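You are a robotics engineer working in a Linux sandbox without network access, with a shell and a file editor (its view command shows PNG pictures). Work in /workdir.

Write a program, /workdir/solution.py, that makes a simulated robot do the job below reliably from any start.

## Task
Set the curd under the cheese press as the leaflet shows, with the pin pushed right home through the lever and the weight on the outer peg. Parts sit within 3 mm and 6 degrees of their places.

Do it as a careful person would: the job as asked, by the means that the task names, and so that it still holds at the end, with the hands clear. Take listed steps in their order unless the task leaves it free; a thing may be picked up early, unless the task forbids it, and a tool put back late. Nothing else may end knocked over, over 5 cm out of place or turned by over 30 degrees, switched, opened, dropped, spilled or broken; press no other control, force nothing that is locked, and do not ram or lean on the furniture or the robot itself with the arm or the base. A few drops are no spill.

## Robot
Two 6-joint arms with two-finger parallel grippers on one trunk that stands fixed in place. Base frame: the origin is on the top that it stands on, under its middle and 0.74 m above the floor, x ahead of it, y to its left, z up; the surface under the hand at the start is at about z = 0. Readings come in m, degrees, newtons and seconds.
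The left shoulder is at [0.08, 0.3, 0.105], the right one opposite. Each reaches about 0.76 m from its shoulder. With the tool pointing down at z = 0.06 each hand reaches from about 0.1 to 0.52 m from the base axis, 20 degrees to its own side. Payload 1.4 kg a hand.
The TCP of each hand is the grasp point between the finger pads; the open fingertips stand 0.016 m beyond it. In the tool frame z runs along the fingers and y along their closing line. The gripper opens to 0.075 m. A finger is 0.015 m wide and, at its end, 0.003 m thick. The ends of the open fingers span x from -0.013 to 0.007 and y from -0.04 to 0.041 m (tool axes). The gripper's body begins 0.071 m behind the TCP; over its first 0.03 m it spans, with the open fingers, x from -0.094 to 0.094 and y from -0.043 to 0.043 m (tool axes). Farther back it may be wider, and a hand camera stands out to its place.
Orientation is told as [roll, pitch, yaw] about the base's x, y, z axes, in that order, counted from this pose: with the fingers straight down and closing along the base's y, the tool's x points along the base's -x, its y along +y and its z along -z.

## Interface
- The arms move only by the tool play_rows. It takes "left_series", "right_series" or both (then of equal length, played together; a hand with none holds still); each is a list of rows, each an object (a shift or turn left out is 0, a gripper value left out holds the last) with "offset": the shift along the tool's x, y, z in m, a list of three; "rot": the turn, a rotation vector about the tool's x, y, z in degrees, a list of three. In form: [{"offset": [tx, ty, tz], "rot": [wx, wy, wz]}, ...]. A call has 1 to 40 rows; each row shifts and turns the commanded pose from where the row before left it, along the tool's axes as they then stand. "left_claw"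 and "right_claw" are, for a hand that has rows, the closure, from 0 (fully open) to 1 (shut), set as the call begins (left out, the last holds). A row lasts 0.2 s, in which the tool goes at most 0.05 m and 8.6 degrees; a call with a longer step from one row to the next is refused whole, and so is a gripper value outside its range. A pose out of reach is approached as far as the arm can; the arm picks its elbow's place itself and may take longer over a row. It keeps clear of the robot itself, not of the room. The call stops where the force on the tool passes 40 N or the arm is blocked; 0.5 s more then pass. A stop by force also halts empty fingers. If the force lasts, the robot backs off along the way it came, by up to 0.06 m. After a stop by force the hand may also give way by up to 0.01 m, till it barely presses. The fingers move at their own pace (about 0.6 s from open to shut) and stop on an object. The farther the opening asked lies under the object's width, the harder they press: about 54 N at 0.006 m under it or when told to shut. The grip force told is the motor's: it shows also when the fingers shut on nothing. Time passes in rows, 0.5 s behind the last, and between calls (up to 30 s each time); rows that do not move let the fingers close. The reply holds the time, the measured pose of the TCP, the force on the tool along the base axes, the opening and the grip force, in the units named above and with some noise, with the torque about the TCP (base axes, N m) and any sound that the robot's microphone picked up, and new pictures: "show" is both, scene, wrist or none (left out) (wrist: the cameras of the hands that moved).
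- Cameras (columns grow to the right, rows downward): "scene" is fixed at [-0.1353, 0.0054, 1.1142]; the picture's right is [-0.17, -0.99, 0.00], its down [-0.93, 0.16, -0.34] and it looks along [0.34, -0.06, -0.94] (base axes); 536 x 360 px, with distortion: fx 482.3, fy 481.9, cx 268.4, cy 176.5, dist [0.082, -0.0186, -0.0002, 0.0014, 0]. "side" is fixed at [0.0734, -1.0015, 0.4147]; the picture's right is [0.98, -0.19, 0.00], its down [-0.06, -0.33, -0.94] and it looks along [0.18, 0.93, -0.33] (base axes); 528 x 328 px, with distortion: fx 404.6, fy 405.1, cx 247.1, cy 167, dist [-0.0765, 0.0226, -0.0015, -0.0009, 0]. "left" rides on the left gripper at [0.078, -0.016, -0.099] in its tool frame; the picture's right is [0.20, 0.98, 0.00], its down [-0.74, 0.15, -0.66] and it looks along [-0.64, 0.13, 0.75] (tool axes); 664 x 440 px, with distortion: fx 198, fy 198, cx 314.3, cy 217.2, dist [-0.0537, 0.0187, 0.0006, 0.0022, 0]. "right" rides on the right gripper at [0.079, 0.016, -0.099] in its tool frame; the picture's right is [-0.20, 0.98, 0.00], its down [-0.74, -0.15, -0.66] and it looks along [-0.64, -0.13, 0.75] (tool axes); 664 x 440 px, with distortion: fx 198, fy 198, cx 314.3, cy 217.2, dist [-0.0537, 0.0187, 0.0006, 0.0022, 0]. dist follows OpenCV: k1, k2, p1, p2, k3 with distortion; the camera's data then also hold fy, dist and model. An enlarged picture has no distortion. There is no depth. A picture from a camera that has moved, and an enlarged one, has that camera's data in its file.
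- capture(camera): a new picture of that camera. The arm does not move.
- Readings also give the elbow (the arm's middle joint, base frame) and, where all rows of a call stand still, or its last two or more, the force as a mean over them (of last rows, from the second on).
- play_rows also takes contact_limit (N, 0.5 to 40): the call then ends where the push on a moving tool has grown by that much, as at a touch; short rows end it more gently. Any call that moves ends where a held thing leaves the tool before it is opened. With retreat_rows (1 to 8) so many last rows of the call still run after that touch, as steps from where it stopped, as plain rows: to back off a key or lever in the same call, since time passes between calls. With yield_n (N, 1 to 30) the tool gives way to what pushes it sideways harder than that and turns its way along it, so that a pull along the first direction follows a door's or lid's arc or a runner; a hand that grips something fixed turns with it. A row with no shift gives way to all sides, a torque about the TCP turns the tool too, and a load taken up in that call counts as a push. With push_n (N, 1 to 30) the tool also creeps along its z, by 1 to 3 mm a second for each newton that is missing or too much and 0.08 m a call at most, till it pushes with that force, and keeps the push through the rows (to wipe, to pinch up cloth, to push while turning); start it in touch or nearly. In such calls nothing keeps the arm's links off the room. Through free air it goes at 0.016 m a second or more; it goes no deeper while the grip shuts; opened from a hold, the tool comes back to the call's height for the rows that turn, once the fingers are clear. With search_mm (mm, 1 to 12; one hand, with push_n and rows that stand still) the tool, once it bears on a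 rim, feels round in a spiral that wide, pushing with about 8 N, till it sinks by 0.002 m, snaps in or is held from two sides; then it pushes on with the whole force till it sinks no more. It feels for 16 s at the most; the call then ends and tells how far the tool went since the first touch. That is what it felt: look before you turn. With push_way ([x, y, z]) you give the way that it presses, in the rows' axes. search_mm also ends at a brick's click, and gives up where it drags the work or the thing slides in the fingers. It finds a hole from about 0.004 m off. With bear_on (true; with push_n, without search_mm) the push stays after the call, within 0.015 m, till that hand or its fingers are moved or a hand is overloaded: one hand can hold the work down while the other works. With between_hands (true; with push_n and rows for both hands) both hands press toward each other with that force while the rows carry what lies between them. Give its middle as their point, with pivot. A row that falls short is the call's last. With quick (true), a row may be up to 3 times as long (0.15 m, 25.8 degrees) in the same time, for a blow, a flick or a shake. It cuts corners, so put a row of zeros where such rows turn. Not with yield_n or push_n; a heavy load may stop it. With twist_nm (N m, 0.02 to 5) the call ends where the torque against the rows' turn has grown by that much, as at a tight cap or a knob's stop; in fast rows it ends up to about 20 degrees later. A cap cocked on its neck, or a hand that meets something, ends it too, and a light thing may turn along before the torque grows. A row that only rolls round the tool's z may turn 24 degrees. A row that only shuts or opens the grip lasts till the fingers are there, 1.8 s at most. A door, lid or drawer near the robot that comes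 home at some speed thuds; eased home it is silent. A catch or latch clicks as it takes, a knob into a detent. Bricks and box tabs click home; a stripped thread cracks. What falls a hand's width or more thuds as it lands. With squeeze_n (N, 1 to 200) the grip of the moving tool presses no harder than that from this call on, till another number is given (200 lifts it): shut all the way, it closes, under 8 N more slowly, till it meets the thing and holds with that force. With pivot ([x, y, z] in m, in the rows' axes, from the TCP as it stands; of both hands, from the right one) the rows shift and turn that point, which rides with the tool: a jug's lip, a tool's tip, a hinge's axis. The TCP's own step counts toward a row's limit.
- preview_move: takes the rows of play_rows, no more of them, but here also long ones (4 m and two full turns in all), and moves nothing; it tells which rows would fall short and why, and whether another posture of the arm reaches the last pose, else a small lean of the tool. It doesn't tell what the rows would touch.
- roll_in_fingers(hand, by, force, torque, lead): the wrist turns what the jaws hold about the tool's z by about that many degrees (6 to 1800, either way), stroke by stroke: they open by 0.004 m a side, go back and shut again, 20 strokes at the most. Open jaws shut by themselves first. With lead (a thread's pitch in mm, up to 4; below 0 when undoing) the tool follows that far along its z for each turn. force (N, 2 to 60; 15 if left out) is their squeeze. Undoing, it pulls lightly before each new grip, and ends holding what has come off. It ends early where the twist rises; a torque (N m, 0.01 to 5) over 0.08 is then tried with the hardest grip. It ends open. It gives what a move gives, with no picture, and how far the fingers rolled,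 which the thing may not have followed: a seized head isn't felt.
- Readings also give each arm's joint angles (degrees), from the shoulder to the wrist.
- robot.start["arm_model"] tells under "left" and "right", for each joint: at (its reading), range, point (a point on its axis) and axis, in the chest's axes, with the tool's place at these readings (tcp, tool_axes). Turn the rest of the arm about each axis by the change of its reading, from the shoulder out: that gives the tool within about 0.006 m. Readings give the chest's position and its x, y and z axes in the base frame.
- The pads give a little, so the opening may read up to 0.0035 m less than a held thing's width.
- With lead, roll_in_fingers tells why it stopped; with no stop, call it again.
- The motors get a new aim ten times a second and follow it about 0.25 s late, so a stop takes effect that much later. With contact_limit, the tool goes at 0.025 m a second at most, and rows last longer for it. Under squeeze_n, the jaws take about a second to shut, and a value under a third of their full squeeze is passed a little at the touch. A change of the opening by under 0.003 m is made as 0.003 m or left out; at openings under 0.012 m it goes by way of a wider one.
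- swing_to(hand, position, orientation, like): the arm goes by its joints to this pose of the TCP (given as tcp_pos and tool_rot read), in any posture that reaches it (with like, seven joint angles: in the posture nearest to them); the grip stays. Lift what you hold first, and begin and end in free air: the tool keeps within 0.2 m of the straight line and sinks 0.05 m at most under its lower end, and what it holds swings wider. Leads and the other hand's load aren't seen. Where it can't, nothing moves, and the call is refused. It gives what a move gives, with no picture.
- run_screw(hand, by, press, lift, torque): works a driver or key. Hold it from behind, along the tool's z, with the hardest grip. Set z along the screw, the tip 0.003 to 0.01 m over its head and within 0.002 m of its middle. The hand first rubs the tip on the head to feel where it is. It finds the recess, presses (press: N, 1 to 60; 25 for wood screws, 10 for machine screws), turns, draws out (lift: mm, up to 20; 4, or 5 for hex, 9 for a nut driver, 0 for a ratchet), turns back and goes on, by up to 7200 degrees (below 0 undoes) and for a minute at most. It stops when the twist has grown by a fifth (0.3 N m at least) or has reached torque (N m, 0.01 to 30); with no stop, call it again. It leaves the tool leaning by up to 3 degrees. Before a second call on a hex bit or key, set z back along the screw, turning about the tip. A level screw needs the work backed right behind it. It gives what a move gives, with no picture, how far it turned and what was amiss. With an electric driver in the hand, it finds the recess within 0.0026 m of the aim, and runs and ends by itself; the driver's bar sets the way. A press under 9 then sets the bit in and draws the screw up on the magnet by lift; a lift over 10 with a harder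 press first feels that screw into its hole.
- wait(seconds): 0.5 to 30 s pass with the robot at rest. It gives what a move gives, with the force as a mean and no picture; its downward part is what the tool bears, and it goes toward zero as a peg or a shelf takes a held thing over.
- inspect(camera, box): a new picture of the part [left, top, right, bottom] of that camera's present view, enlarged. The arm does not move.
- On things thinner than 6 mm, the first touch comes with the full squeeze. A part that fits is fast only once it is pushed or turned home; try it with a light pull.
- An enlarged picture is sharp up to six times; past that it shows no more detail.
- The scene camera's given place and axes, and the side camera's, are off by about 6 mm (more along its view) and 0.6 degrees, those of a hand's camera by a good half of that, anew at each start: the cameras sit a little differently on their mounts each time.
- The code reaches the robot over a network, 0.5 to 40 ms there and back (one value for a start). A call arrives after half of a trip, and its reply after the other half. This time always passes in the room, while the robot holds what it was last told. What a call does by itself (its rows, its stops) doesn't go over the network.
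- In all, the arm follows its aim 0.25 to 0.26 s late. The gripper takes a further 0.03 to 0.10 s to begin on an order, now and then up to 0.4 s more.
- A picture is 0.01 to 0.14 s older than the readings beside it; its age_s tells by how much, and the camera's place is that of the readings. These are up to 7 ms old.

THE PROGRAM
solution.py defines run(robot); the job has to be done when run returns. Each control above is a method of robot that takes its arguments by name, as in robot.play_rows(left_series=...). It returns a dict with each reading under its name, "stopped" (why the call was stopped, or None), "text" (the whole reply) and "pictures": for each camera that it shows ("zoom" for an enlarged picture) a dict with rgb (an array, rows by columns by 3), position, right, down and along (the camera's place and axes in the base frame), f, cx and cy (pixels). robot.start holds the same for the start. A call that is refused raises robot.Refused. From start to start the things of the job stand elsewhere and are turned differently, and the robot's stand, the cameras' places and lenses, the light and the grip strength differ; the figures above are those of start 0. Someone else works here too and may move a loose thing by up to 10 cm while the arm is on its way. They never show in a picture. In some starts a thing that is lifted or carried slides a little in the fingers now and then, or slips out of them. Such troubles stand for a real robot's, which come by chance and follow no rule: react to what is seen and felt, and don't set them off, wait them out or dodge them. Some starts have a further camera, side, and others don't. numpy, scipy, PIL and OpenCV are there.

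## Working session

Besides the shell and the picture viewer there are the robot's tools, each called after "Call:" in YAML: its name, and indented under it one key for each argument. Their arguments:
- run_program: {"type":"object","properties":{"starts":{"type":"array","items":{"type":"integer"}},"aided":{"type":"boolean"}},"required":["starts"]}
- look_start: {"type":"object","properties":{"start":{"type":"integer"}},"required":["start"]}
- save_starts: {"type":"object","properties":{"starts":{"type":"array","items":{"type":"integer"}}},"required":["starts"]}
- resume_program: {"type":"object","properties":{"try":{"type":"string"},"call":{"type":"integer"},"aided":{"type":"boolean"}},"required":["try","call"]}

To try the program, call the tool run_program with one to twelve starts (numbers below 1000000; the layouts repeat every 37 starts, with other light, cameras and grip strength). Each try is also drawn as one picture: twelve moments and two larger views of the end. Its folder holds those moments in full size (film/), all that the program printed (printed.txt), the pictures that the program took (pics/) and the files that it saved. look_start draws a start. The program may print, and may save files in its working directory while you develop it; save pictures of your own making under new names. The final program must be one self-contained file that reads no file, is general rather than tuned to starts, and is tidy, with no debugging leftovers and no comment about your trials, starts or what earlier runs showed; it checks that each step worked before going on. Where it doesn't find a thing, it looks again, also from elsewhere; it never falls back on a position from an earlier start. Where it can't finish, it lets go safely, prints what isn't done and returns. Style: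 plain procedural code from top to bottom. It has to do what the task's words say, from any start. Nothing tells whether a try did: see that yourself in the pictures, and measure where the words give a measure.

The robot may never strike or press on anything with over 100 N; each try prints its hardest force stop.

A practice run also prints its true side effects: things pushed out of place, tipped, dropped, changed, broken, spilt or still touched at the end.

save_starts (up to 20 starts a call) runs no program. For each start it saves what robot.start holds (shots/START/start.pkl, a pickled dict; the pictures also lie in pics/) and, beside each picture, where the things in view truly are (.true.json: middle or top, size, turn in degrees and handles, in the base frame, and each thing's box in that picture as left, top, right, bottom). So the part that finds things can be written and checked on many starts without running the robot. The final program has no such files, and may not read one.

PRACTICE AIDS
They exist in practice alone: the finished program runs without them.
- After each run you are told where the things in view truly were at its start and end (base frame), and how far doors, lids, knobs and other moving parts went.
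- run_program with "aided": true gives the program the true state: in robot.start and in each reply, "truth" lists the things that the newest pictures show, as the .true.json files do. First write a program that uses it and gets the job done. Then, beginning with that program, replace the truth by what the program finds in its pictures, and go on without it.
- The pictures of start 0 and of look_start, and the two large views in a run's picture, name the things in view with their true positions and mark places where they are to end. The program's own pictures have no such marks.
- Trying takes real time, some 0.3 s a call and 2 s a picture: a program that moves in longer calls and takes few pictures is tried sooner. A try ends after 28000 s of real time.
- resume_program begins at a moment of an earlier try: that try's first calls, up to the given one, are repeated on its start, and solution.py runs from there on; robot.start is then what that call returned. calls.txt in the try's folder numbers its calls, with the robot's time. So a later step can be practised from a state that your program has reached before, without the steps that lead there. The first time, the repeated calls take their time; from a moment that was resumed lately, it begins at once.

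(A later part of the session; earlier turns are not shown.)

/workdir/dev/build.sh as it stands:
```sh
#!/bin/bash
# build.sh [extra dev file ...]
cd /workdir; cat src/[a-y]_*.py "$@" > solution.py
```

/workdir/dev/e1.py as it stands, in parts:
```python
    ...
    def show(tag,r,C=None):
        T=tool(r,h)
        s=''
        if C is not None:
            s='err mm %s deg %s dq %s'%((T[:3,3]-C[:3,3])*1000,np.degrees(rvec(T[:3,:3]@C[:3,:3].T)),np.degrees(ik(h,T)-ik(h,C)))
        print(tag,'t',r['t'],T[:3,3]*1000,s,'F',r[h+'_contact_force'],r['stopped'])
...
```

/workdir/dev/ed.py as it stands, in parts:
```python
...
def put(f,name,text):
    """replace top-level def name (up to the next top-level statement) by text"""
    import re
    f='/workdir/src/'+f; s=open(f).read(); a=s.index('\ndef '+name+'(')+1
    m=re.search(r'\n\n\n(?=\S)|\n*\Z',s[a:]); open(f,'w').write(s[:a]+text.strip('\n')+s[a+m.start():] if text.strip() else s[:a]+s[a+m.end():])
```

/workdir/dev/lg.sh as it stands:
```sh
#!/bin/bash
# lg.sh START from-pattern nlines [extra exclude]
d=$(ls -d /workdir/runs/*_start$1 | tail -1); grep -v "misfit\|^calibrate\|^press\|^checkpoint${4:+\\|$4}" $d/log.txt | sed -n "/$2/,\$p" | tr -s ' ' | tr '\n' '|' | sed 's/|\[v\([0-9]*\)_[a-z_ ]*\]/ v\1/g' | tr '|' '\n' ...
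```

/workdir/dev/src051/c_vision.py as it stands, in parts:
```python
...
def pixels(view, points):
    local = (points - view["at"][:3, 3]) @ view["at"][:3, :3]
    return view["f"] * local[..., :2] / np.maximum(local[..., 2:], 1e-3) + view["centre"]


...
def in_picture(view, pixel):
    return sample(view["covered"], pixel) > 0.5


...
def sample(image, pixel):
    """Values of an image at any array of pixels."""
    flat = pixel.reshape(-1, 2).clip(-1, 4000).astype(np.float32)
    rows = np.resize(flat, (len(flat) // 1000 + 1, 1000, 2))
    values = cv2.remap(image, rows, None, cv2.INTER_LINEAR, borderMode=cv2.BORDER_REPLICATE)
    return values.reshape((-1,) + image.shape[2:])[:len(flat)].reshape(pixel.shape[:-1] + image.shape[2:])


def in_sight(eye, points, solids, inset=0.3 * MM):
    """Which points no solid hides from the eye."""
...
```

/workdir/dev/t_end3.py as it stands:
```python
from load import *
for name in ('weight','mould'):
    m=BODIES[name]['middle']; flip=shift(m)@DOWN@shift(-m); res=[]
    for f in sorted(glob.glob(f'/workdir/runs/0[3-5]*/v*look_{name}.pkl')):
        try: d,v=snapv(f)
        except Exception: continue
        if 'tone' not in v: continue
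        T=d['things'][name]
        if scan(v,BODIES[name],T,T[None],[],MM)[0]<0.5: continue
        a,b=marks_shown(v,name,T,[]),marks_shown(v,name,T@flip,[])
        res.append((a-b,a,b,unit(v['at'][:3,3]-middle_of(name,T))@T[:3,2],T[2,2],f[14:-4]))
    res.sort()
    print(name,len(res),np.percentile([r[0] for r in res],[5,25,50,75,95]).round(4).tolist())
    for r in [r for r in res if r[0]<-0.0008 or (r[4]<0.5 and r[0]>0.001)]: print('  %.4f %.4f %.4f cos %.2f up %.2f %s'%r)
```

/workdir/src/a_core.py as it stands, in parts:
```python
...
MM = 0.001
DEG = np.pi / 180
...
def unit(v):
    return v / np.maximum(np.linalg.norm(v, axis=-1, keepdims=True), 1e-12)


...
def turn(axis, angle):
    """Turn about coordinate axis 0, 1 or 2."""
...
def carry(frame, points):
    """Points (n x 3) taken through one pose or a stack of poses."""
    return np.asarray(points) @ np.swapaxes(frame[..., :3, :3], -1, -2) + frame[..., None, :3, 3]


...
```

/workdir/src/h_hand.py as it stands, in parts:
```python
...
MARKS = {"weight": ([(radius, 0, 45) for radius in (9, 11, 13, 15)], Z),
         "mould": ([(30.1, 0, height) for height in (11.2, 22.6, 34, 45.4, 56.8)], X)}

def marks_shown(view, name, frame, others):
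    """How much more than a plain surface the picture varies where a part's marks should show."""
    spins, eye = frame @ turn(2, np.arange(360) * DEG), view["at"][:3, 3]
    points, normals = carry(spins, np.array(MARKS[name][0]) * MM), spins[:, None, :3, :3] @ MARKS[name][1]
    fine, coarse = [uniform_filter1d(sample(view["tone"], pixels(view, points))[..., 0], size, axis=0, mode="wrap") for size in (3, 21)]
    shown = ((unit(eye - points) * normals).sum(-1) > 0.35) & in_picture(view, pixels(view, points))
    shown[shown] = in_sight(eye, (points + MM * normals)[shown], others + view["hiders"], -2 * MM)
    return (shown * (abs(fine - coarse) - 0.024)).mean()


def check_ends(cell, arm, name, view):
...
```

```bash
cd /workdir/dev; export OMP_NUM_THREADS=1 OPENBLAS_NUM_THREADS=1; python - <<'E'
from ed import *
put('h_hand.py','marks_shown','''
def marks_shown(view, name, frame, others):
    """How much more than a plain surface the picture varies where a part's marks should show."""
    spins, eye = frame @ turn(2, np.arange(360) * DEG), view["at"][:3, 3]
    points, normals = carry(spins, np.array(MARKS[name][0]) * MM), spins[:, None, :3, :3] @ MARKS[name][1]
    pixel, facing = pixels(view, points), (unit(eye - points) * normals).sum(-1)
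    fine, coarse = [uniform_filter1d(sample(view["tone"], pixel)[..., 0], size, axis=0, mode="wrap") for size in (3, 21)]
    free = in_sight(eye, (points + MM * normals).reshape(-1, 3), others + view["hiders"], -2 * MM).reshape(facing.shape)
    return (free * in_picture(view, pixel) * np.clip(5 * (facing - 0.35), 0, 1) * (abs(fine - coarse) - 0.024)).mean()
''')
E
python t_end3.py; ./go.sh ''
```

```text
weight 232 [-0.0001, 0.0, 0.0036, 0.0104, 0.0184]
  -0.0344 0.0000 0.0344 cos -0.71 up -0.00 053_start187/v001_look_weight
  -0.0042 0.0000 0.0042 cos -0.51 up -0.01 052_start187/v262_look_weight
  -0.0037 0.0000 0.0037 cos -0.51 up -0.01 052_start187/v241_look_weight
  -0.0033 0.0000 0.0033 cos -0.51 up -0.01 052_start187/v133_look_weight
  0.0383 0.0383 0.0000 cos 0.68 up -0.00 053_start187/v002_look_weight
mould 239 [-0.0001, 0.0, 0.0004, 0.0401, 0.0555]
  -0.0254 0.0302 0.0555 cos -0.01 up -0.01 035_start85/v056_look_mould
  -0.0216 0.0286 0.0502 cos -0.09 up -0.01 035_start81/v040_look_mould
  -0.0210 0.0348 0.0558 cos 0.02 up -0.00 035_start85/v055_look_mould
  -0.0203 0.0363 0.0566 cos -0.01 up -0.00 035_start81/v039_look_mould
  -0.0180 0.0243 0.0423 cos -0.69 up 0.01 036_start89/v035_look_mould
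  -0.0180 0.0438 0.0618 cos 0.20 up -0.00 032_start39/v035_look_mould
  -0.0115 0.0161 0.0276 cos -0.74 up 0.01 036_start89/v036_look_mould
  -0.0066 0.0120 0.0185 cos -0.79 up 0.00 032_start50/v036_look_mould
  0.0016 0.0535 0.0519 cos 0.16 up -0.00 032_start39/v036_look_mould
  0.0017 0.0023 0.0006 cos 0.87 up -0.00 032_start50/v040_look_mould
  0.0486 0.0736 0.0250 cos 0.18 up 0.00 036_start89/v040_look_mould
  0.0571 0.0742 0.0171 cos 0.12 up -0.01 036_start89/v041_look_mould
```

Call:
run_program:
  starts: [197,198,199,200,201,202,203,204,205,206,207,208]
  aided: true

```text
start 197: the program ran to its end; ended at 1606 s after 697 calls; force stops 0; side effects: none; picture: runs/055_start197/film.png
truly, at the start (base frame, m): whey dish middle [0.171, -0.1, 0.011], turned 153.0 degrees; cheese mould middle [0.322, 0.101, 0.035], turned 67.0 degrees; cheese curd middle [0.146, 0.177, 0.024], turned 56.0 degrees; wooden follower middle [0.151, -0.34, 0.018], turned -93.0 degrees; push rod middle [0.146, -0.223, 0.022], turned -96.0 degrees; press lever middle [0.456, -0.414, 0.035], turned -91.0 degrees; pivot pin middle [0.355, -0.401, 0.01], turned 43.0 degrees; iron weight middle [0.221, -0.516, 0.023], turned 12.0 degrees; pin rest middle [0.364, -0.325, 0.014], turned -112.0 degrees; lever rest middle [0.456, -0.416, 0.007], turned -91.0 degrees; curd slate middle [0.275, 0.245, 0.004], turned -90.0 degrees; rod rest middle [0.255, -0.415, 0.01], turned -90.0 degrees; leaflet middle [0.626, -0.104, 0.133], turned -82.0 degrees; ripening cheese middle [0.65, -0.465, 0.034], turned -90.0 degrees; ripening cheese middle [0.65, -0.54, 0.034], turned -90.0 degrees; ripening slats middle [0.65, -0.54, 0.007], turned -90.0 degrees
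truly, at the end (base frame, m): whey dish middle [0.3, -0.085, 0.031], turned 90.0 degrees; cheese mould middle [0.3, -0.085, 0.059], turned -174.0 degrees; cheese curd middle [0.3, -0.085, 0.048], turned 40.0 degrees; wooden follower middle [0.3, -0.084, 0.09], turned 147.0 degrees; push rod middle [0.301, -0.085, 0.116], turned -164.0 degrees; press lever middle [0.3, -0.103, 0.158], turned -90.0 degrees; pivot pin middle [0.292, 0.005, 0.15], turned 91.0 degrees; iron weight middle [0.3, -0.206, 0.182], turned 72.0 degrees
Trouble: stopped in row 9 (left hand): the held thing left the tool; the commanded pose is now the measured one
Trouble: the rod is not where it was
Trouble: the rod is not where it was
Trouble: the rod is not where it was
Trouble: the rod cannot be taken as planned
Trouble: the rod cannot be taken as it lies
The curd is under the press.

start 198: the program ran to its end; ended at 661 s after 560 calls; force stops 0; side effects: none; picture: runs/055_start198/film.png
truly, at the start (base frame, m): whey dish middle [0.446, 0.027, 0.011], turned 176.0 degrees; cheese mould middle [0.406, 0.275, 0.035], turned -100.0 degrees; cheese curd middle [0.185, 0.378, 0.031], turned -175.0 degrees; wooden follower middle [0.164, -0.063, 0.018], turned 115.0 degrees; push rod middle [0.149, -0.181, 0.022], turned -27.0 degrees; press lever middle [0.468, -0.246, 0.035], turned -92.0 degrees; pivot pin middle [0.369, -0.171, 0.01], turned -89.0 degrees; iron weight middle [0.235, -0.247, 0.023], turned -91.0 degrees; pin rest middle [0.35, -0.225, 0.014], turned -90.0 degrees; lever rest middle [0.468, -0.249, 0.007], turned -92.0 degrees; rod rest middle [0.255, -0.315, 0.01], turned -90.0 degrees; curd slate middle [0.221, 0.371, 0.004], turned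 -84.0 degrees; ripening cheese middle [0.65, -0.365, 0.034], turned -90.0 degrees; leaflet middle [0.633, 0.108, 0.133], turned -92.0 degrees; ripening cheese middle [0.65, -0.44, 0.034], turned -90.0 degrees; ripening slats middle [0.65, -0.44, 0.007], turned -90.0 degrees
truly, at the end (base frame, m): whey dish middle [0.3, 0.015, 0.031], turned -128.0 degrees; cheese mould middle [0.301, 0.015, 0.059], turned 4.0 degrees; cheese curd middle [0.3, 0.015, 0.048], turned 150.0 degrees; wooden follower middle [0.301, 0.016, 0.09], turned 157.0 degrees; push rod middle [0.3, 0.016, 0.116], turned 18.0 degrees; press lever middle [0.3, -0.003, 0.158], turned -90.0 degrees; pivot pin middle [0.292, 0.105, 0.15], turned -90.0 degrees; iron weight middle [0.301, -0.107, 0.182], turned -106.0 degrees
Trouble: the right arm does not get where it should
The curd is under the press.

start 199: the program ran to its end; ended at 605 s after 471 calls; force stops 0; side effects: none; picture: runs/055_start199/film.png
truly, at the start (base frame, m): whey dish middle [0.34, 0.221, 0.011], turned -19.0 degrees; cheese mould middle [0.155, 0.195, 0.035], turned 80.0 degrees; cheese curd middle [0.153, 0.398, 0.024], turned 135.0 degrees; wooden follower middle [0.157, -0.295, 0.018], turned -111.0 degrees; push rod middle [0.184, -0.045, 0.022], turned 88.0 degrees; press lever middle [0.526, -0.324, 0.021], turned -73.0 degrees; pivot pin middle [0.522, -0.142, 0.01], turned -131.0 degrees; iron weight middle [0.382, -0.394, 0.023], turned -2.0 degrees; lever rest middle [0.445, -0.3, 0.007], turned -90.0 degrees; curd slate middle [0.275, 0.345, 0.004], turned -90.0 degrees; rod rest middle [0.255, -0.315, 0.01], turned -90.0 degrees; pin rest middle [0.451, -0.134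, 0.014], turned -50.0 degrees; leaflet middle [0.602, 0.143, 0.133], turned -91.0 degrees; ripening cheese middle [0.65, -0.365, 0.034], turned -90.0 degrees; ripening cheese middle [0.65, -0.44, 0.034], turned -90.0 degrees; ripening slats middle [0.65, -0.44, 0.007], turned -90.0 degrees
truly, at the end (base frame, m): whey dish middle [0.3, 0.016, 0.031], turned -171.0 degrees; cheese mould middle [0.3, 0.016, 0.059], turned 65.0 degrees; cheese curd middle [0.3, 0.014, 0.048], turned 89.0 degrees; wooden follower middle [0.3, 0.016, 0.09], turned 41.0 degrees; push rod middle [0.3, 0.015, 0.116], turned 104.0 degrees; press lever middle [0.3, -0.003, 0.158], turned -90.0 degrees; pivot pin middle [0.293, 0.105, 0.15], turned -90.0 degrees; iron weight middle [0.3, -0.106, 0.182], turned 44.0 degrees
The curd is under the press.

start 200: the program ran to its end; ended at 509 s after 436 calls; force stops 0; side effects: none; picture: runs/055_start200/film.png
truly, at the start (base frame, m): whey dish middle [0.418, 0.399, 0.011], turned -133.0 degrees; cheese mould middle [0.169, 0.511, 0.035], turned -71.0 degrees; cheese curd middle [0.051, 0.512, 0.024], turned 111.0 degrees; wooden follower middle [0.436, 0.215, 0.018], turned 76.0 degrees; push rod middle [0.182, 0.014, 0.022], turned -48.0 degrees; press lever middle [0.52, 0.013, 0.021], turned -76.0 degrees; pivot pin middle [0.419, 0.017, 0.01], turned -157.0 degrees; iron weight middle [0.352, -0.053, 0.023], turned -111.0 degrees; leaflet middle [0.618, 0.415, 0.133], turned -91.0 degrees; pin rest middle [0.35, 0.075, 0.014], turned -90.0 degrees; ripening cheese middle [0.65, -0.215, 0.034], turned -90.0 degrees; ripening cheese middle [0.65, -0.14, 0.034], turned -90.0 degrees; ripening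 slats middle [0.65, -0.14, 0.007], turned -90.0 degrees; lever rest middle [0.445, 0.0, 0.007], turned -90.0 degrees; rod rest middle [0.255, -0.015, 0.01], turned -90.0 degrees; ripening cheese middle [0.65, -0.065, 0.034], turned -90.0 degrees
truly, at the end (base frame, m): whey dish middle [0.3, 0.315, 0.031], turned -153.0 degrees; cheese mould middle [0.3, 0.315, 0.059], turned 18.0 degrees; cheese curd middle [0.299, 0.316, 0.048], turned 65.0 degrees; wooden follower middle [0.3, 0.316, 0.09], turned 106.0 degrees; push rod middle [0.3, 0.315, 0.116], turned 12.0 degrees; press lever middle [0.3, 0.297, 0.158], turned -90.0 degrees; pivot pin middle [0.293, 0.405, 0.15], turned -89.0 degrees; iron weight middle [0.3, 0.194, 0.182], turned -96.0 degrees
The curd is under the press.

start 201: the program ran to its end; ended at 575 s after 472 calls; force stops 0; side effects: none; picture: runs/055_start201/film.png
truly, at the start (base frame, m): whey dish middle [0.416, 0.334, 0.011], turned -86.0 degrees; cheese mould middle [0.229, 0.257, 0.035], turned -170.0 degrees; cheese curd middle [0.094, 0.066, 0.024], turned 26.0 degrees; wooden follower middle [0.17, -0.055, 0.018], turned -48.0 degrees; push rod middle [0.406, -0.371, 0.022], turned 84.0 degrees; press lever middle [0.497, -0.121, 0.021], turned 102.0 degrees; pivot pin middle [0.381, -0.135, 0.01], turned -102.0 degrees; iron weight middle [0.353, -0.267, 0.023], turned -119.0 degrees; lever rest middle [0.474, -0.23, 0.007], turned -86.0 degrees; rod rest middle [0.255, -0.265, 0.01], turned -90.0 degrees; pin rest middle [0.338, -0.158, 0.014], turned -112.0 degrees; curd slate middle [0.275, 0.395, 0.004], turned -90.0 degrees; ripening cheese middle [0.65, -0.315, 0.034], turned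 -90.0 degrees; ripening cheese middle [0.65, -0.39, 0.034], turned -90.0 degrees; ripening slats middle [0.65, -0.39, 0.007], turned -90.0 degrees; leaflet middle [0.652, 0.128, 0.133], turned -89.0 degrees
truly, at the end (base frame, m): whey dish middle [0.3, 0.066, 0.031], turned -120.0 degrees; cheese mould middle [0.3, 0.065, 0.059], turned 114.0 degrees; cheese curd middle [0.3, 0.065, 0.048], turned 116.0 degrees; wooden follower middle [0.3, 0.065, 0.09], turned 41.0 degrees; push rod middle [0.299, 0.065, 0.116], turned 159.0 degrees; press lever middle [0.301, 0.047, 0.158], turned -90.0 degrees; pivot pin middle [0.292, 0.155, 0.15], turned -90.0 degrees; iron weight middle [0.301, -0.056, 0.182], turned -89.0 degrees
The curd is under the press.

start 202: the program ran to its end; ended at 571 s after 482 calls; force stops 0; side effects: none; picture: runs/055_start202/film.png
truly, at the start (base frame, m): whey dish middle [0.413, 0.249, 0.011], turned 21.0 degrees; cheese mould middle [0.163, 0.085, 0.035], turned -117.0 degrees; cheese curd middle [0.202, 0.179, 0.024], turned -105.0 degrees; wooden follower middle [0.255, -0.426, 0.018], turned -130.0 degrees; push rod middle [0.184, -0.003, 0.022], turned 88.0 degrees; press lever middle [0.472, -0.105, 0.028], turned 91.0 degrees; pivot pin middle [0.354, -0.154, 0.01], turned -73.0 degrees; iron weight middle [0.221, -0.202, 0.023], turned 83.0 degrees; lever rest middle [0.44, -0.281, 0.007], turned -99.0 degrees; pin rest middle [0.35, -0.225, 0.014], turned -90.0 degrees; curd slate middle [0.275, 0.345, 0.004], turned -90.0 degrees; rod rest middle [0.255, -0.315, 0.01], turned -90.0 degrees; ripening cheese middle [0.65, -0.365, 0.034], turned -90.0 degrees; ripening cheese middle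 [0.65, -0.44, 0.034], turned -90.0 degrees; ripening slats middle [0.65, -0.44, 0.007], turned -90.0 degrees; ripening cheese middle [0.65, -0.515, 0.034], turned -90.0 degrees
truly, at the end (base frame, m): whey dish middle [0.3, 0.015, 0.031], turned 21.0 degrees; cheese mould middle [0.3, 0.015, 0.059], turned -57.0 degrees; cheese curd middle [0.3, 0.017, 0.048], turned -104.0 degrees; wooden follower middle [0.299, 0.015, 0.09], turned -42.0 degrees; push rod middle [0.299, 0.015, 0.116], turned 73.0 degrees; press lever middle [0.3, -0.003, 0.158], turned -90.0 degrees; pivot pin middle [0.292, 0.105, 0.15], turned -89.0 degrees; iron weight middle [0.299, -0.106, 0.182], turned 143.0 degrees
The curd is under the press.

start 203: the program ran to its end; ended at 717 s after 545 calls; force stops 0; side effects: none; picture: runs/055_start203/film.png
truly, at the start (base frame, m): whey dish middle [0.156, 0.049, 0.011], turned 0.0 degrees; cheese mould middle [0.463, -0.184, 0.035], turned -173.0 degrees; cheese curd middle [0.37, 0.122, 0.024], turned 100.0 degrees; wooden follower middle [0.157, -0.231, 0.018], turned -138.0 degrees; push rod middle [0.163, -0.471, 0.022], turned -127.0 degrees; press lever middle [0.514, -0.506, 0.021], turned -84.0 degrees; pivot pin middle [0.293, -0.412, 0.01], turned 34.0 degrees; iron weight middle [0.357, -0.55, 0.023], turned 91.0 degrees; rod rest middle [0.255, -0.515, 0.01], turned -90.0 degrees; curd slate middle [0.275, 0.145, 0.004], turned -90.0 degrees; pin rest middle [0.317, -0.382, 0.014], turned -95.0 degrees; lever rest middle [0.445, -0.5, 0.007], turned -90.0 degrees
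truly, at the end (base frame, m): whey dish middle [0.299, -0.185, 0.031], turned -32.0 degrees; cheese mould middle [0.299, -0.184, 0.059], turned -114.0 degrees; cheese curd middle [0.3, -0.183, 0.048], turned 86.0 degrees; wooden follower middle [0.299, -0.185, 0.09], turned 43.0 degrees; push rod middle [0.3, -0.186, 0.116], turned -82.0 degrees; press lever middle [0.3, -0.203, 0.158], turned -90.0 degrees; pivot pin middle [0.292, -0.095, 0.15], turned -90.0 degrees; iron weight middle [0.301, -0.307, 0.182], turned 135.0 degrees
The curd is under the press.

start 204: the program ran to its end; ended at 643 s after 470 calls; force stops 0; side effects: none; picture: runs/055_start204/film.png
truly, at the start (base frame, m): whey dish middle [0.411, 0.295, 0.011], turned -116.0 degrees; cheese mould middle [0.152, 0.078, 0.035], turned 115.0 degrees; cheese curd middle [0.176, 0.239, 0.024], turned 80.0 degrees; wooden follower middle [0.472, 0.069, 0.018], turned 92.0 degrees; push rod middle [0.398, -0.104, 0.022], turned -37.0 degrees; press lever middle [0.426, -0.346, 0.031], turned -108.0 degrees; pivot pin middle [0.464, -0.098, 0.01], turned 14.0 degrees; iron weight middle [0.234, -0.183, 0.023], turned -7.0 degrees; lever rest middle [0.399, -0.305, 0.007], turned -97.0 degrees; pin rest middle [0.35, -0.175, 0.014], turned -90.0 degrees; rod rest middle [0.255, -0.265, 0.01], turned -90.0 degrees; curd slate middle [0.275, 0.395, 0.004], turned -90.0 degrees; ripening cheese middle [0.65, -0.315, 0.034], turned -90.0 degrees; ripening cheese middle [0.65, -0.39, 0.034], turned -90.0 degrees; ripening slats middle [0.65, -0.39, 0.007], turned -90.0 degrees; ripening cheese middle [0.65, -0.465, 0.034], turned -90.0 degrees
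truly, at the end (base frame, m): whey dish middle [0.301, 0.065, 0.031], turned -166.0 degrees; cheese mould middle [0.3, 0.066, 0.059], turned -68.0 degrees; cheese curd middle [0.302, 0.065, 0.048], turned 51.0 degrees; wooden follower middle [0.299, 0.066, 0.09], turned 105.0 degrees; push rod middle [0.299, 0.065, 0.116], turned -26.0 degrees; press lever middle [0.301, 0.047, 0.158], turned -89.0 degrees; pivot pin middle [0.292, 0.155, 0.15], turned -90.0 degrees; iron weight middle [0.302, -0.055, 0.182], turned -37.0 degrees
Trouble: the rod cannot be taken as planned
The curd is under the press.

start 205: the program ran to its end; ended at 634 s after 490 calls; force stops 0; side effects: none; picture: runs/055_start205/film.png
truly, at the start (base frame, m): whey dish middle [0.442, 0.058, 0.011], turned -33.0 degrees; cheese mould middle [0.149, -0.104, 0.035], turned 91.0 degrees; cheese curd middle [0.314, 0.154, 0.028], turned 180.0 degrees; wooden follower middle [0.152, -0.277, 0.018], turned -102.0 degrees; push rod middle [0.134, -0.516, 0.022], turned 79.0 degrees; press lever middle [0.508, -0.507, 0.035], turned -71.0 degrees; pivot pin middle [0.415, -0.323, 0.01], turned -135.0 degrees; iron weight middle [0.364, -0.527, 0.023], turned -11.0 degrees; pin rest middle [0.35, -0.425, 0.014], turned -90.0 degrees; curd slate middle [0.262, 0.118, 0.004], turned -72.0 degrees; lever rest middle [0.509, -0.509, 0.007], turned -71.0 degrees; rod rest middle [0.255, -0.515, 0.01], turned -90.0 degrees; leaflet middle [0.656, -0.124, 0.133], turned -90.0 degrees; ripening cheese middle [0.65, -0.565, 0.034], turned -90.0 degrees; ripening cheese middle [0.65, -0.64, 0.034], turned -90.0 degrees; ripening slats middle [0.65, -0.64, 0.007], turned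 -90.0 degrees
truly, at the end (base frame, m): whey dish middle [0.299, -0.185, 0.031], turned -19.0 degrees; cheese mould middle [0.299, -0.185, 0.059], turned 61.0 degrees; cheese curd middle [0.3, -0.186, 0.048], turned -178.0 degrees; wooden follower middle [0.299, -0.186, 0.09], turned -135.0 degrees; push rod middle [0.299, -0.186, 0.116], turned 169.0 degrees; press lever middle [0.3, -0.203, 0.158], turned -90.0 degrees; pivot pin middle [0.292, -0.095, 0.15], turned -90.0 degrees; iron weight middle [0.3, -0.307, 0.182], turned 17.0 degrees
The curd is under the press.

start 206: the program ran to its end; ended at 597 s after 465 calls; force stops 0; side effects: none; picture: runs/055_start206/film.png
truly, at the start (base frame, m): whey dish middle [0.38, 0.245, 0.011], turned -31.0 degrees; cheese mould middle [0.348, 0.383, 0.035], turned 141.0 degrees; cheese curd middle [0.136, 0.168, 0.024], turned -53.0 degrees; wooden follower middle [0.088, 0.054, 0.018], turned -18.0 degrees; push rod middle [0.537, -0.211, 0.022], turned -179.0 degrees; press lever middle [0.395, -0.247, 0.035], turned -90.0 degrees; pivot pin middle [0.318, -0.166, 0.01], turned -130.0 degrees; iron weight middle [0.199, -0.196, 0.023], turned -160.0 degrees; lever rest middle [0.395, -0.25, 0.007], turned -90.0 degrees; pin rest middle [0.29, -0.212, 0.014], turned -84.0 degrees; ripening cheese middle [0.6, -0.315, 0.034], turned -90.0 degrees; rod rest middle [0.205, -0.265, 0.01], turned -90.0 degrees; curd slate middle [0.225, 0.395, 0.004], turned -90.0 degrees; ripening cheese middle [0.6, -0.39, 0.034], turned -90.0 degrees; ripening slats middle [0.6, -0.39, 0.007], turned -90.0 degrees; leaflet middle [0.595, 0.124, 0.133], turned -92.0 degrees
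truly, at the end (base frame, m): whey dish middle [0.25, 0.066, 0.031], turned -61.0 degrees; cheese mould middle [0.251, 0.065, 0.059], turned 67.0 degrees; cheese curd middle [0.25, 0.064, 0.048], turned -24.0 degrees; wooden follower middle [0.251, 0.065, 0.09], turned -105.0 degrees; push rod middle [0.25, 0.064, 0.116], turned -132.0 degrees; press lever middle [0.25, 0.047, 0.158], turned -90.0 degrees; pivot pin middle [0.242, 0.155, 0.15], turned -90.0 degrees; iron weight middle [0.25, -0.056, 0.182], turned -100.0 degrees
Trouble: stopped in row 6 (right hand): the held thing left the tool; the commanded pose is now the measured one
The curd is under the press.

start 207: the program ran to its end; ended at 717 s after 630 calls; force stops 0; side effects: none; picture: runs/055_start207/film.png
truly, at the start (base frame, m): whey dish middle [0.417, 0.623, 0.011], turned 7.0 degrees; cheese mould middle [0.442, 0.25, 0.035], turned -27.0 degrees; cheese curd middle [0.078, 0.482, 0.024], turned 98.0 degrees; wooden follower middle [0.167, 0.14, 0.018], turned -97.0 degrees; push rod middle [0.179, 0.059, 0.022], turned 30.0 degrees; press lever middle [0.554, 0.001, 0.021], turned -72.0 degrees; pivot pin middle [0.292, 0.141, 0.01], turned 63.0 degrees; iron weight middle [0.331, -0.063, 0.023], turned -115.0 degrees; pin rest middle [0.35, 0.075, 0.014], turned -90.0 degrees; leaflet middle [0.611, 0.451, 0.133], turned -87.0 degrees; ripening cheese middle [0.655, -0.235, 0.034], turned -93.0 degrees; ripening cheese middle [0.659, -0.16, 0.034], turned -93.0 degrees; ripening slats middle [0.659, -0.16, 0.007], turned -93.0 degrees; lever rest middle [0.445, 0.0, 0.007], turned -90.0 degrees; rod rest middle [0.255, -0.015, 0.01], turned -90.0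 degrees; ripening cheese middle [0.663, -0.085, 0.034], turned -93.0 degrees
truly, at the end (base frame, m): whey dish middle [0.3, 0.315, 0.031], turned 35.0 degrees; cheese mould middle [0.3, 0.315, 0.059], turned 48.0 degrees; cheese curd middle [0.299, 0.314, 0.048], turned 81.0 degrees; wooden follower middle [0.299, 0.315, 0.09], turned -52.0 degrees; push rod middle [0.3, 0.315, 0.116], turned 105.0 degrees; press lever middle [0.299, 0.297, 0.158], turned -90.0 degrees; pivot pin middle [0.293, 0.405, 0.15], turned -90.0 degrees; iron weight middle [0.3, 0.194, 0.182], turned -86.0 degrees
Trouble: stopped in row 6 (left hand): the held thing left the tool; the commanded pose is now the measured one
Trouble: the pin does not go in
The curd is under the press.

start 208: the program ran to its end; ended at 528 s after 424 calls; force stops 0; side effects: none; picture: runs/055_start208/film.png
truly, at the start (base frame, m): whey dish middle [0.258, 0.105, 0.011], turned -36.0 degrees; cheese mould middle [0.471, 0.092, 0.035], turned 128.0 degrees; cheese curd middle [0.238, 0.237, 0.031], turned -27.0 degrees; wooden follower middle [0.445, -0.163, 0.018], turned 150.0 degrees; push rod middle [0.164, -0.059, 0.022], turned 46.0 degrees; press lever middle [0.45, -0.408, 0.035], turned -101.0 degrees; pivot pin middle [0.234, -0.339, 0.01], turned -75.0 degrees; iron weight middle [0.337, -0.411, 0.023], turned 89.0 degrees; pin rest middle [0.3, -0.325, 0.014], turned -82.0 degrees; lever rest middle [0.45, -0.41, 0.007], turned -101.0 degrees; curd slate middle [0.251, 0.267, 0.004], turned -54.0 degrees; rod rest middle [0.255, -0.415, 0.01], turned -90.0 degrees; leaflet middle [0.639, -0.11, 0.133], turned -91.0 degrees; ripening cheese middle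 [0.65, -0.465, 0.034], turned -90.0 degrees; ripening cheese middle [0.65, -0.54, 0.034], turned -90.0 degrees; ripening slats middle [0.65, -0.54, 0.007], turned -90.0 degrees
truly, at the end (base frame, m): whey dish middle [0.3, -0.084, 0.031], turned 38.0 degrees; cheese mould middle [0.3, -0.085, 0.059], turned 159.0 degrees; cheese curd middle [0.3, -0.085, 0.048], turned -56.0 degrees; wooden follower middle [0.3, -0.085, 0.09], turned -150.0 degrees; push rod middle [0.3, -0.085, 0.116], turned 31.0 degrees; press lever middle [0.3, -0.103, 0.158], turned -90.0 degrees; pivot pin middle [0.292, 0.005, 0.15], turned -90.0 degrees; iron weight middle [0.3, -0.207, 0.182], turned 133.0 degrees
The curd is under the press.
```

```bash
cd /workdir/dev; X="ripening\|settle\|feel\|leaning\|^plan\|TRUE [a-z]* *\(dish\|mould\|curd\|follower\)"; echo --197; ./lg.sh 197 "===== rod" 62 "$X" | cut -c1-110; echo --198; grep -B7 -A3 TROUBLE ../runs/055_start198/log.txt | grep -v ripening | cut -c1-260; echo --204; ./lg.sh 204 "===== rod" 12 "$X"
```

```text
--197
===== rod
choose rod [5.04 3.86] 6.54 left None
TEXT 230 play_rows ["right hand out of reach, approached as far as the arm can: row 7 (row 7: the arm can't ta
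look rod 0.81 [-2. -1.2 -1.8 0.1 0. -0. ] [ 145.3 -224.4 20.7] v062
look rod 0.8 [ 0.4 -0.1 0.8 -0.1 0.1 -0. ] [ 145.7 -224.4 21.5] v063
closed rod 0.0229 [-0.5 2.9 -0.6 0.3 0. -0. ]
TRUE push rod [145, -219, 57] 1 v064
grip rod 0.88 0.88 [ 0.6 -0.1 0.2 0.4 1.5 -0.4] 0.0229
TRUE push rod [175, -166, 10] 83
TEXT 253 play_rows ['stopped in row 9 (left hand): the held thing left the tool; the commanded pose is now the
TROUBLE stopped in row 9 (left hand): the held thing left the tool; the commanded pose is now the measured one
placed rod False 0.31 [-10.1 -11.4 8. 0.1 0.7 0. ] v066 v067
placed rod False 0.25 [12.1 -8.6 7.3 8.7 0.9 0.1] v068 v069
placed follower True 0.94 [-1.2 -0.6 0.4 0.1 0.6 -0. ] v070
seated follower [0.4 1.3 0.6]
===== rod
survey {'leaflet': 0.9, 'cheeses': 0.73, 'dish': 0.95, 'curd': 0.91, 'lever': 0.81, 'follower': 0.85, 'pin': 0
choose rod [-inf 5.97] 7.47 right None
look rod 0.18 [-0.5 -0.7 -0.1 0.7 0.8 -0. ] [ 431.2 -334.4 22.4] v072
search near rod 0.41 v073
TROUBLE the rod is not where it was  v074
placed rod False 0.17 [ 1.3 -1.6 13.3 -0.9 -0.1 -0. ] v075 v076
placed rod False 0.36 [-2. -3.1 0.2 1. 0.3 0. ] v077 v078
placed follower True 0.95 [-1.3 -1.8 0.6 -0.3 0.3 0. ] v079
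seated follower [0.6 2.2 0.4]
===== rod
survey {'leaflet': 0.91, 'cheeses': 0.75, 'dish': 0.95, 'curd': 0.91, 'lever': 0.8, 'follower': 0.85, 'pin': 0
choose rod [-inf 5.91] 7.41 right None
look rod 0.23 [-3.5 5.1 8.5 -5.8 -9.4 -0.3] [ 421.9 -490.7 29.1] v081
search near rod 0.38 v082
TROUBLE the rod is not where it was  v083
placed rod False 0.34 [ 14.7 -11.2 -0.4 0.1 0.2 0. ] v084 v085
placed rod True 0.43 [ -2. -5.3 0.5 -10.5 -0.3 0. ] v086
seated rod [ 0.5 5.7 10.5] v087
placed follower True 0.92 [ 0.2 -2.8 0.7 -0.5 0.3 -0. ] v088
seated follower [0.7 2.8 0.5]
===== rod
choose rod [5.14 5.75] 7.25 right None
look rod 0.13 [-9. -7.7 13.5 0.1 0.2 -0. ] [289.1 -88.9 130.3] v089
search near rod 0.33 v090
TROUBLE the rod is not where it was  v091
placed rod False 0.31 [ -1.1 -3.1 0.6 -10.8 -9. -0.1] v092 v093
placed rod False 0.39 [-0.4 1.4 0.6 0.9 0.6 -0. ] v094 v095
placed follower True 0.91 [-0.4 -1.6 0.4 -0.2 -0.1 0. ] v096
seated follower [0.4 1.7 0.2]
===== rod
survey {'leaflet': 0.9, 'cheeses': 0.78, 'dish': 0.95, 'curd': 0.91, 'lever': 0.78, 'follower': 0.85, 'pin': 0
search near rod 0.38 v098
search near rod 0.4 v099
search near rod 0.51 v100
search near rod 0.35 v101
TEXT 360 play_rows ["right hand out of reach, approached as far as the arm can: row 7 (row 7: the arm can't ta
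search near rod 0.28 v102
search near rod 0.38 v103
search near rod 0.43 v104
search near rod 0.28 v105
TEXT 378 play_rows ["left hand out of reach, approached as far as the arm can: row 7 (row 7: the arm can't tak
search near rod 0.32 v106
search near rod 0.52 v107
search near rod 0.36 v108
search near rod 0.37 v109
search near rod 0.3 v110
--198
press 0.36 [ 1.6 -0.3 -0.   0.1 -0.1 -0.1]
[v117_press]
[v118_grip_pin]
grip pin 0.89 0.89 [ 0.9 -0.1 -0.9  0.   0.   0.3] 0.0186
TRUE pivot pin [263, 107, 147] 9
TRUE pivot pin [216, 106, 146] 5
settle [25.76  0.69 -1.9  -0.57 -6.64 -3.66] 4
TROUBLE the right arm does not get where it should 
plan right 2.01 32 [ 81.  34.  83.  62.  -1. -20.] vetoes 0
TRUE pivot pin [120, 95, 47] 35
[v119_grip_pin]
--204
===== rod
choose rod [5.53 5.83] 7.33 right None
look rod 0.7 [-0.4 -1.5 -1.6 -0.1 -0.3 0. ] [ 398.1 -105.2 20.8] v059
TRUE push rod [304, -124, 10] 83
look rod 0.14 [ 9.4 -8.1 6.9 -0.2 0. 0. ] [ 407.6 -113.2 27.7] v060
search near rod 0.51 v061
TROUBLE the rod cannot be taken as planned 
===== rod
choose rod [-inf -inf] -0.73 left [185. 128. 7. -57. 68. 65.]
look rod 0.3 [ 8.8 -5.3 13.1 5.5 5. 2.5] [ 312.3 -132.1 37.3] v062
search near rod 0.5 v063
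look rod 0.18 [-15.9 -3.4 14.3 0.6 0.9 -9. ] [ 287.3 -155.1 23.5] v064
```

```bash
cd /workdir/dev; ./lg.sh 207 "===== pin" 75 "ripening\|settle\|leaning\|TRUE [a-z]* *\(dish\|mould\|curd\|follower\|pin\|rod\)" | cut -c1-110
```

```text
===== pin
choose pin [4.83 -inf] 6.33 left None
plan left 4.83 44 [ 12. 27. 93. 54. -7. -70.] vetoes 0
look pin 0.91 [-0.4 1.2 0.8 0.2 -0. -0.3] [449.1 388.8 10.8] v101
plan left 4.79 44 [ 12. 27. 93. 54. -7. -70.] vetoes 0
look pin 0.93 [-0.2 1.3 0.1 0.1 -0. 0.1] [448.8 390.1 11. ] v102
plan left 4.76 44 [ 12. 27. 93. 54. -7. -70.] vetoes 0
feel [ 2.7 1.1 -2.7 -0.1 -0. 0.1] [ 0.9 -0.1 1.7]
feel [-0.4 -1.7 1.8 -0. -0.1 -0.1] [-6.5 -2. -0.7]
closed pin 0.0186 [-1.2 -1.4 1.4 -0. -0. -0.1] v103
grip pin 0.92 0.92 [ 0.1 -0.3 0. -0.1 -0.1 -0.5] 0.0186
plan left -0.3 0 [ 6. -17. 116. 65. -25. 11.] vetoes 0 v104
grip pin 0.92 0.92 [ 0. -0. -0.1 -0. -0.1 -0. ] 0.0186 v105 v106
grip pin 0.84 0.84 [-0.1 0. 0.2 0.1 -1.9 0.4] 0.0186
feel [ 7.9 0.7 -0.9 0.1 -2.2 0. ] [-4.8 -0.1 -0.5]
feel [ 7.7 0.6 -0.5 -0.1 -1.9 -0.1] [-2.6 -2.2 6. ] v107
grip pin 0.88 0.88 [-0. 0. -0.1 -0. 1.4 -0.1] 0.0186
inside pin [8.1 0.5 3.1] v108 v109
grip pin 0.89 0.89 [ 0.1 -0. -0.2 -0. 0.2 -0. ] 0.0186
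feel [ 5.7 0.1 -0.4 0.2 -1.6 -0.2] [-4.9 -1.4 -2. ]
feel [ 5. 0.6 -0.5 0.2 -1.5 -0. ] [-0.8 -2.3 4. ] v110
grip pin 0.87 0.87 [-0. -0. 0. 0. -0.1 0. ] 0.0186
inside pin [5.2 0.7 1.5] v111 v112
grip pin 0.92 0.92 [ 0. 0. -0. -0. 0.2 -0. ] 0.0186
feel [ 8.2 0.6 -0.6 -0.1 -1.7 -0.1] [-5. 0. 1.8]
feel [ 7.8 0.5 -0.3 0. -2.4 -0.1] [-5.2 -2. 6.3] v113
grip pin 0.91 0.91 [ 0. 0. 0.2 0. -1.4 0. ] 0.0186
inside pin [8.1 0.6 1.3] v114 v115
grip pin 0.9 0.9 [-0. 0. 0. 0. -0.1 0.1] 0.0186
feel [ 6.4 0.7 -0.2 -0.3 -0.9 0. ] [-4.4 1. -5.2]
feel [ 2.6 -0.1 0.1 0.2 -0.9 0.1] [-1.5 -0.2 -1.7]
feel [ 2.1 0.3 0.1 0.3 -0.7 -0.1] [ 0.1 2.4 -4.1] v116
grip pin 0.9 0.9 [-0. -0. 0. 0. 0. 0.] 0.0186
inside pin [2.2 0.4 0.8]
feel [10.3 0.6 0.3 0.1 -1.9 -0.4] [-10. 5.1 -10.6]
feel [ 9.7 0.6 0.4 0.1 -2.2 -0.5] [-6.3 1.6 -5.2] v117
grip pin 0.94 0.94 [ 0.2 -0. -0.1 0. -1. 0.1] 0.0186
inside pin [10.3 1. 1.3] v118 v119
grip pin 0.8 0.8 [-0.3 -0.2 0.4 0.1 1.5 0.5] 0.0186
feel [ 7.8 0.6 -1.4 0.1 -1.7 0. ] [-6.5 -1.9 0.9]
feel [ 7.4 0.6 -0.4 -0.2 -1.9 0.1] [-3.3 -1.6 6.6] v120
grip pin 0.92 0.92 [-0. 0.2 -0.2 -0. 2.4 -0.2] 0.0186
inside pin [7.8 0.2 4.2] v121 v122
grip pin 0.91 0.91 [ 0.1 0. -0.1 -0. 0.4 -0.1] 0.0186
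feel [ 9. 1.2 1.1 -0.1 -2. 0.1] [-3.7 1.9 -3.1]
feel [ 8.2 1.7 0.2 0.3 -2.7 -0.2] [-7.1 1.9 -3.5] v123
grip pin 0.86 0.86 [ 0. -0. -0. -0. -0.1 -0.1] 0.0186
inside pin [8.7 1.9 2.6] v124 v125
grip pin 0.91 0.91 [ 0. 0. -0. 0. 0.1 0. ] 0.0186
feel [ 6.2 -1.2 1.4 -0.5 -1.3 0.1] [-3.8 2.7 -4. ]
feel [ 5.8 -0.6 0.9 -0.2 -1.7 -0.3] [-4.6 1.9 -6.6] v126
grip pin 0.9 0.9 [ 0. -0.1 -0.1 -0. -0. -0. ] 0.0186
inside pin [6.1 1.4 1.7]
TROUBLE the pin does not go in 
plan left 2.07 147 [ 20. 29. 90. 52. -7. -61.] vetoes 0 v127
grip pin 0.87 0.87 [-0.1 0. 0.1 -0. 0.2 -0.1] 0.0186
feel [-0. -1.4 -2.1 0.1 -0.1 0.2] [-0.8 0.7 1.8]
feel [-0. -1.2 -1.8 0.1 -0.1 0.2] [-2.2 -1.7 1.9] v128
placed lever True 0.63 [ 0.3 -0.4 -1.2 0.2 -0.3 -0.6] v129
seated lever [-1.2 0.5 0.7]
===== pin
choose pin [4.36 -inf] 6.86 left None
plan left 4.36 43 [ 17. 26. 96. 48. -15. -64.] vetoes 0
look pin 0.92 [-0.2 0.3 -0.3 0.7 -0.1 0.1] [445.4 449.5 11. ] v130
plan left 4.32 43 [ 17. 25. 96. 47. -16. -64.] vetoes 0
look pin 0.93 [ 0.4 -0.5 0.1 0.2 -0. -0. ] [445.8 449. 11.2] v131
plan left 4.31 43 [ 16. 25. 96. 47. -16. -64.] vetoes 0
feel [-0.9 -0.8 -3.1 -0.5 0.3 -0.3] [-1.4 -1.7 1.9]
feel [-0. -0.5 0.1 -0.2 0.1 -0. ] [ 0.6 -0.6 1.8]
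closed pin 0.0186 [ 0.3 -1.1 0.5 0. 0.1 -0.2] v132
grip pin 0.89 0.89 [-1. -0.2 0.1 -0.1 -0.1 -0.2] 0.0186
plan left 1.45 0 [ 33. -17. 110. 68. 13. 29.] vetoes 0 v133
grip pin 0.92 0.92 [ 0.2 0. -0.3 0. -0. 0. ] 0.0186 v134 v135
grip pin 0.91 0.91 [-0. -0. 0.1 0. 0.1 0.1] 0.0186
feel [ 9.5 2.3 1.1 0.1 -2.1 -0.1] [-6.8 -0.7 -0.2]
```

```bash
cd /workdir; ls; wc -l src/*; cat dev/final.sh; cat dev/go.sh; ls runs | tail -15
```

```text
dev
pics
runs
shots
solution.py
src
start0
   152 src/a_core.py
   286 src/b_shapes.py
   172 src/c_vision.py
   142 src/d_arms.py
   208 src/e_motion.py
   242 src/f_search.py
   112 src/g_survey.py
   342 src/h_hand.py
   269 src/i_plan.py
   401 src/j_steps.py
    30 src/y_debug.py
  2356 total
#!/bin/bash
# the tidy build
cd /workdir; python - <<'P'
import glob,re
t=''.join(open(f).read() for f in sorted(glob.glob('src/[a-x]_*.py')))
t=''.join(l for l in t.splitlines(True) if not l.rstrip().endswith('#dbg'))
t=t.replace('set_up(robot) if not RESUME else resume(robot)','set_up(robot)')
t=re.sub(r'\n{4,}','\n\n\n',t).rstrip()+'\n'
open('solution.py','w').write(t)
P
wc solution.py; grep -n "dbg\|RESUME\|say(\|snap(\|UNITS\|open(\|pickle" solution.py
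#!/bin/bash
# go.sh [resume pattern]
cd /workdir; dev/build.sh; echo "RESUME='$1'" >> solution.py; python -c "import ast;ast.parse(open('solution.py').read())"; python -m pyflakes solution.py 2>/dev/null
052_start196
053_start187
054_start187
055_start197
055_start198
055_start199
055_start200
055_start201
055_start202
055_start203
055_start204
055_start205
055_start206
055_start207
055_start208
```

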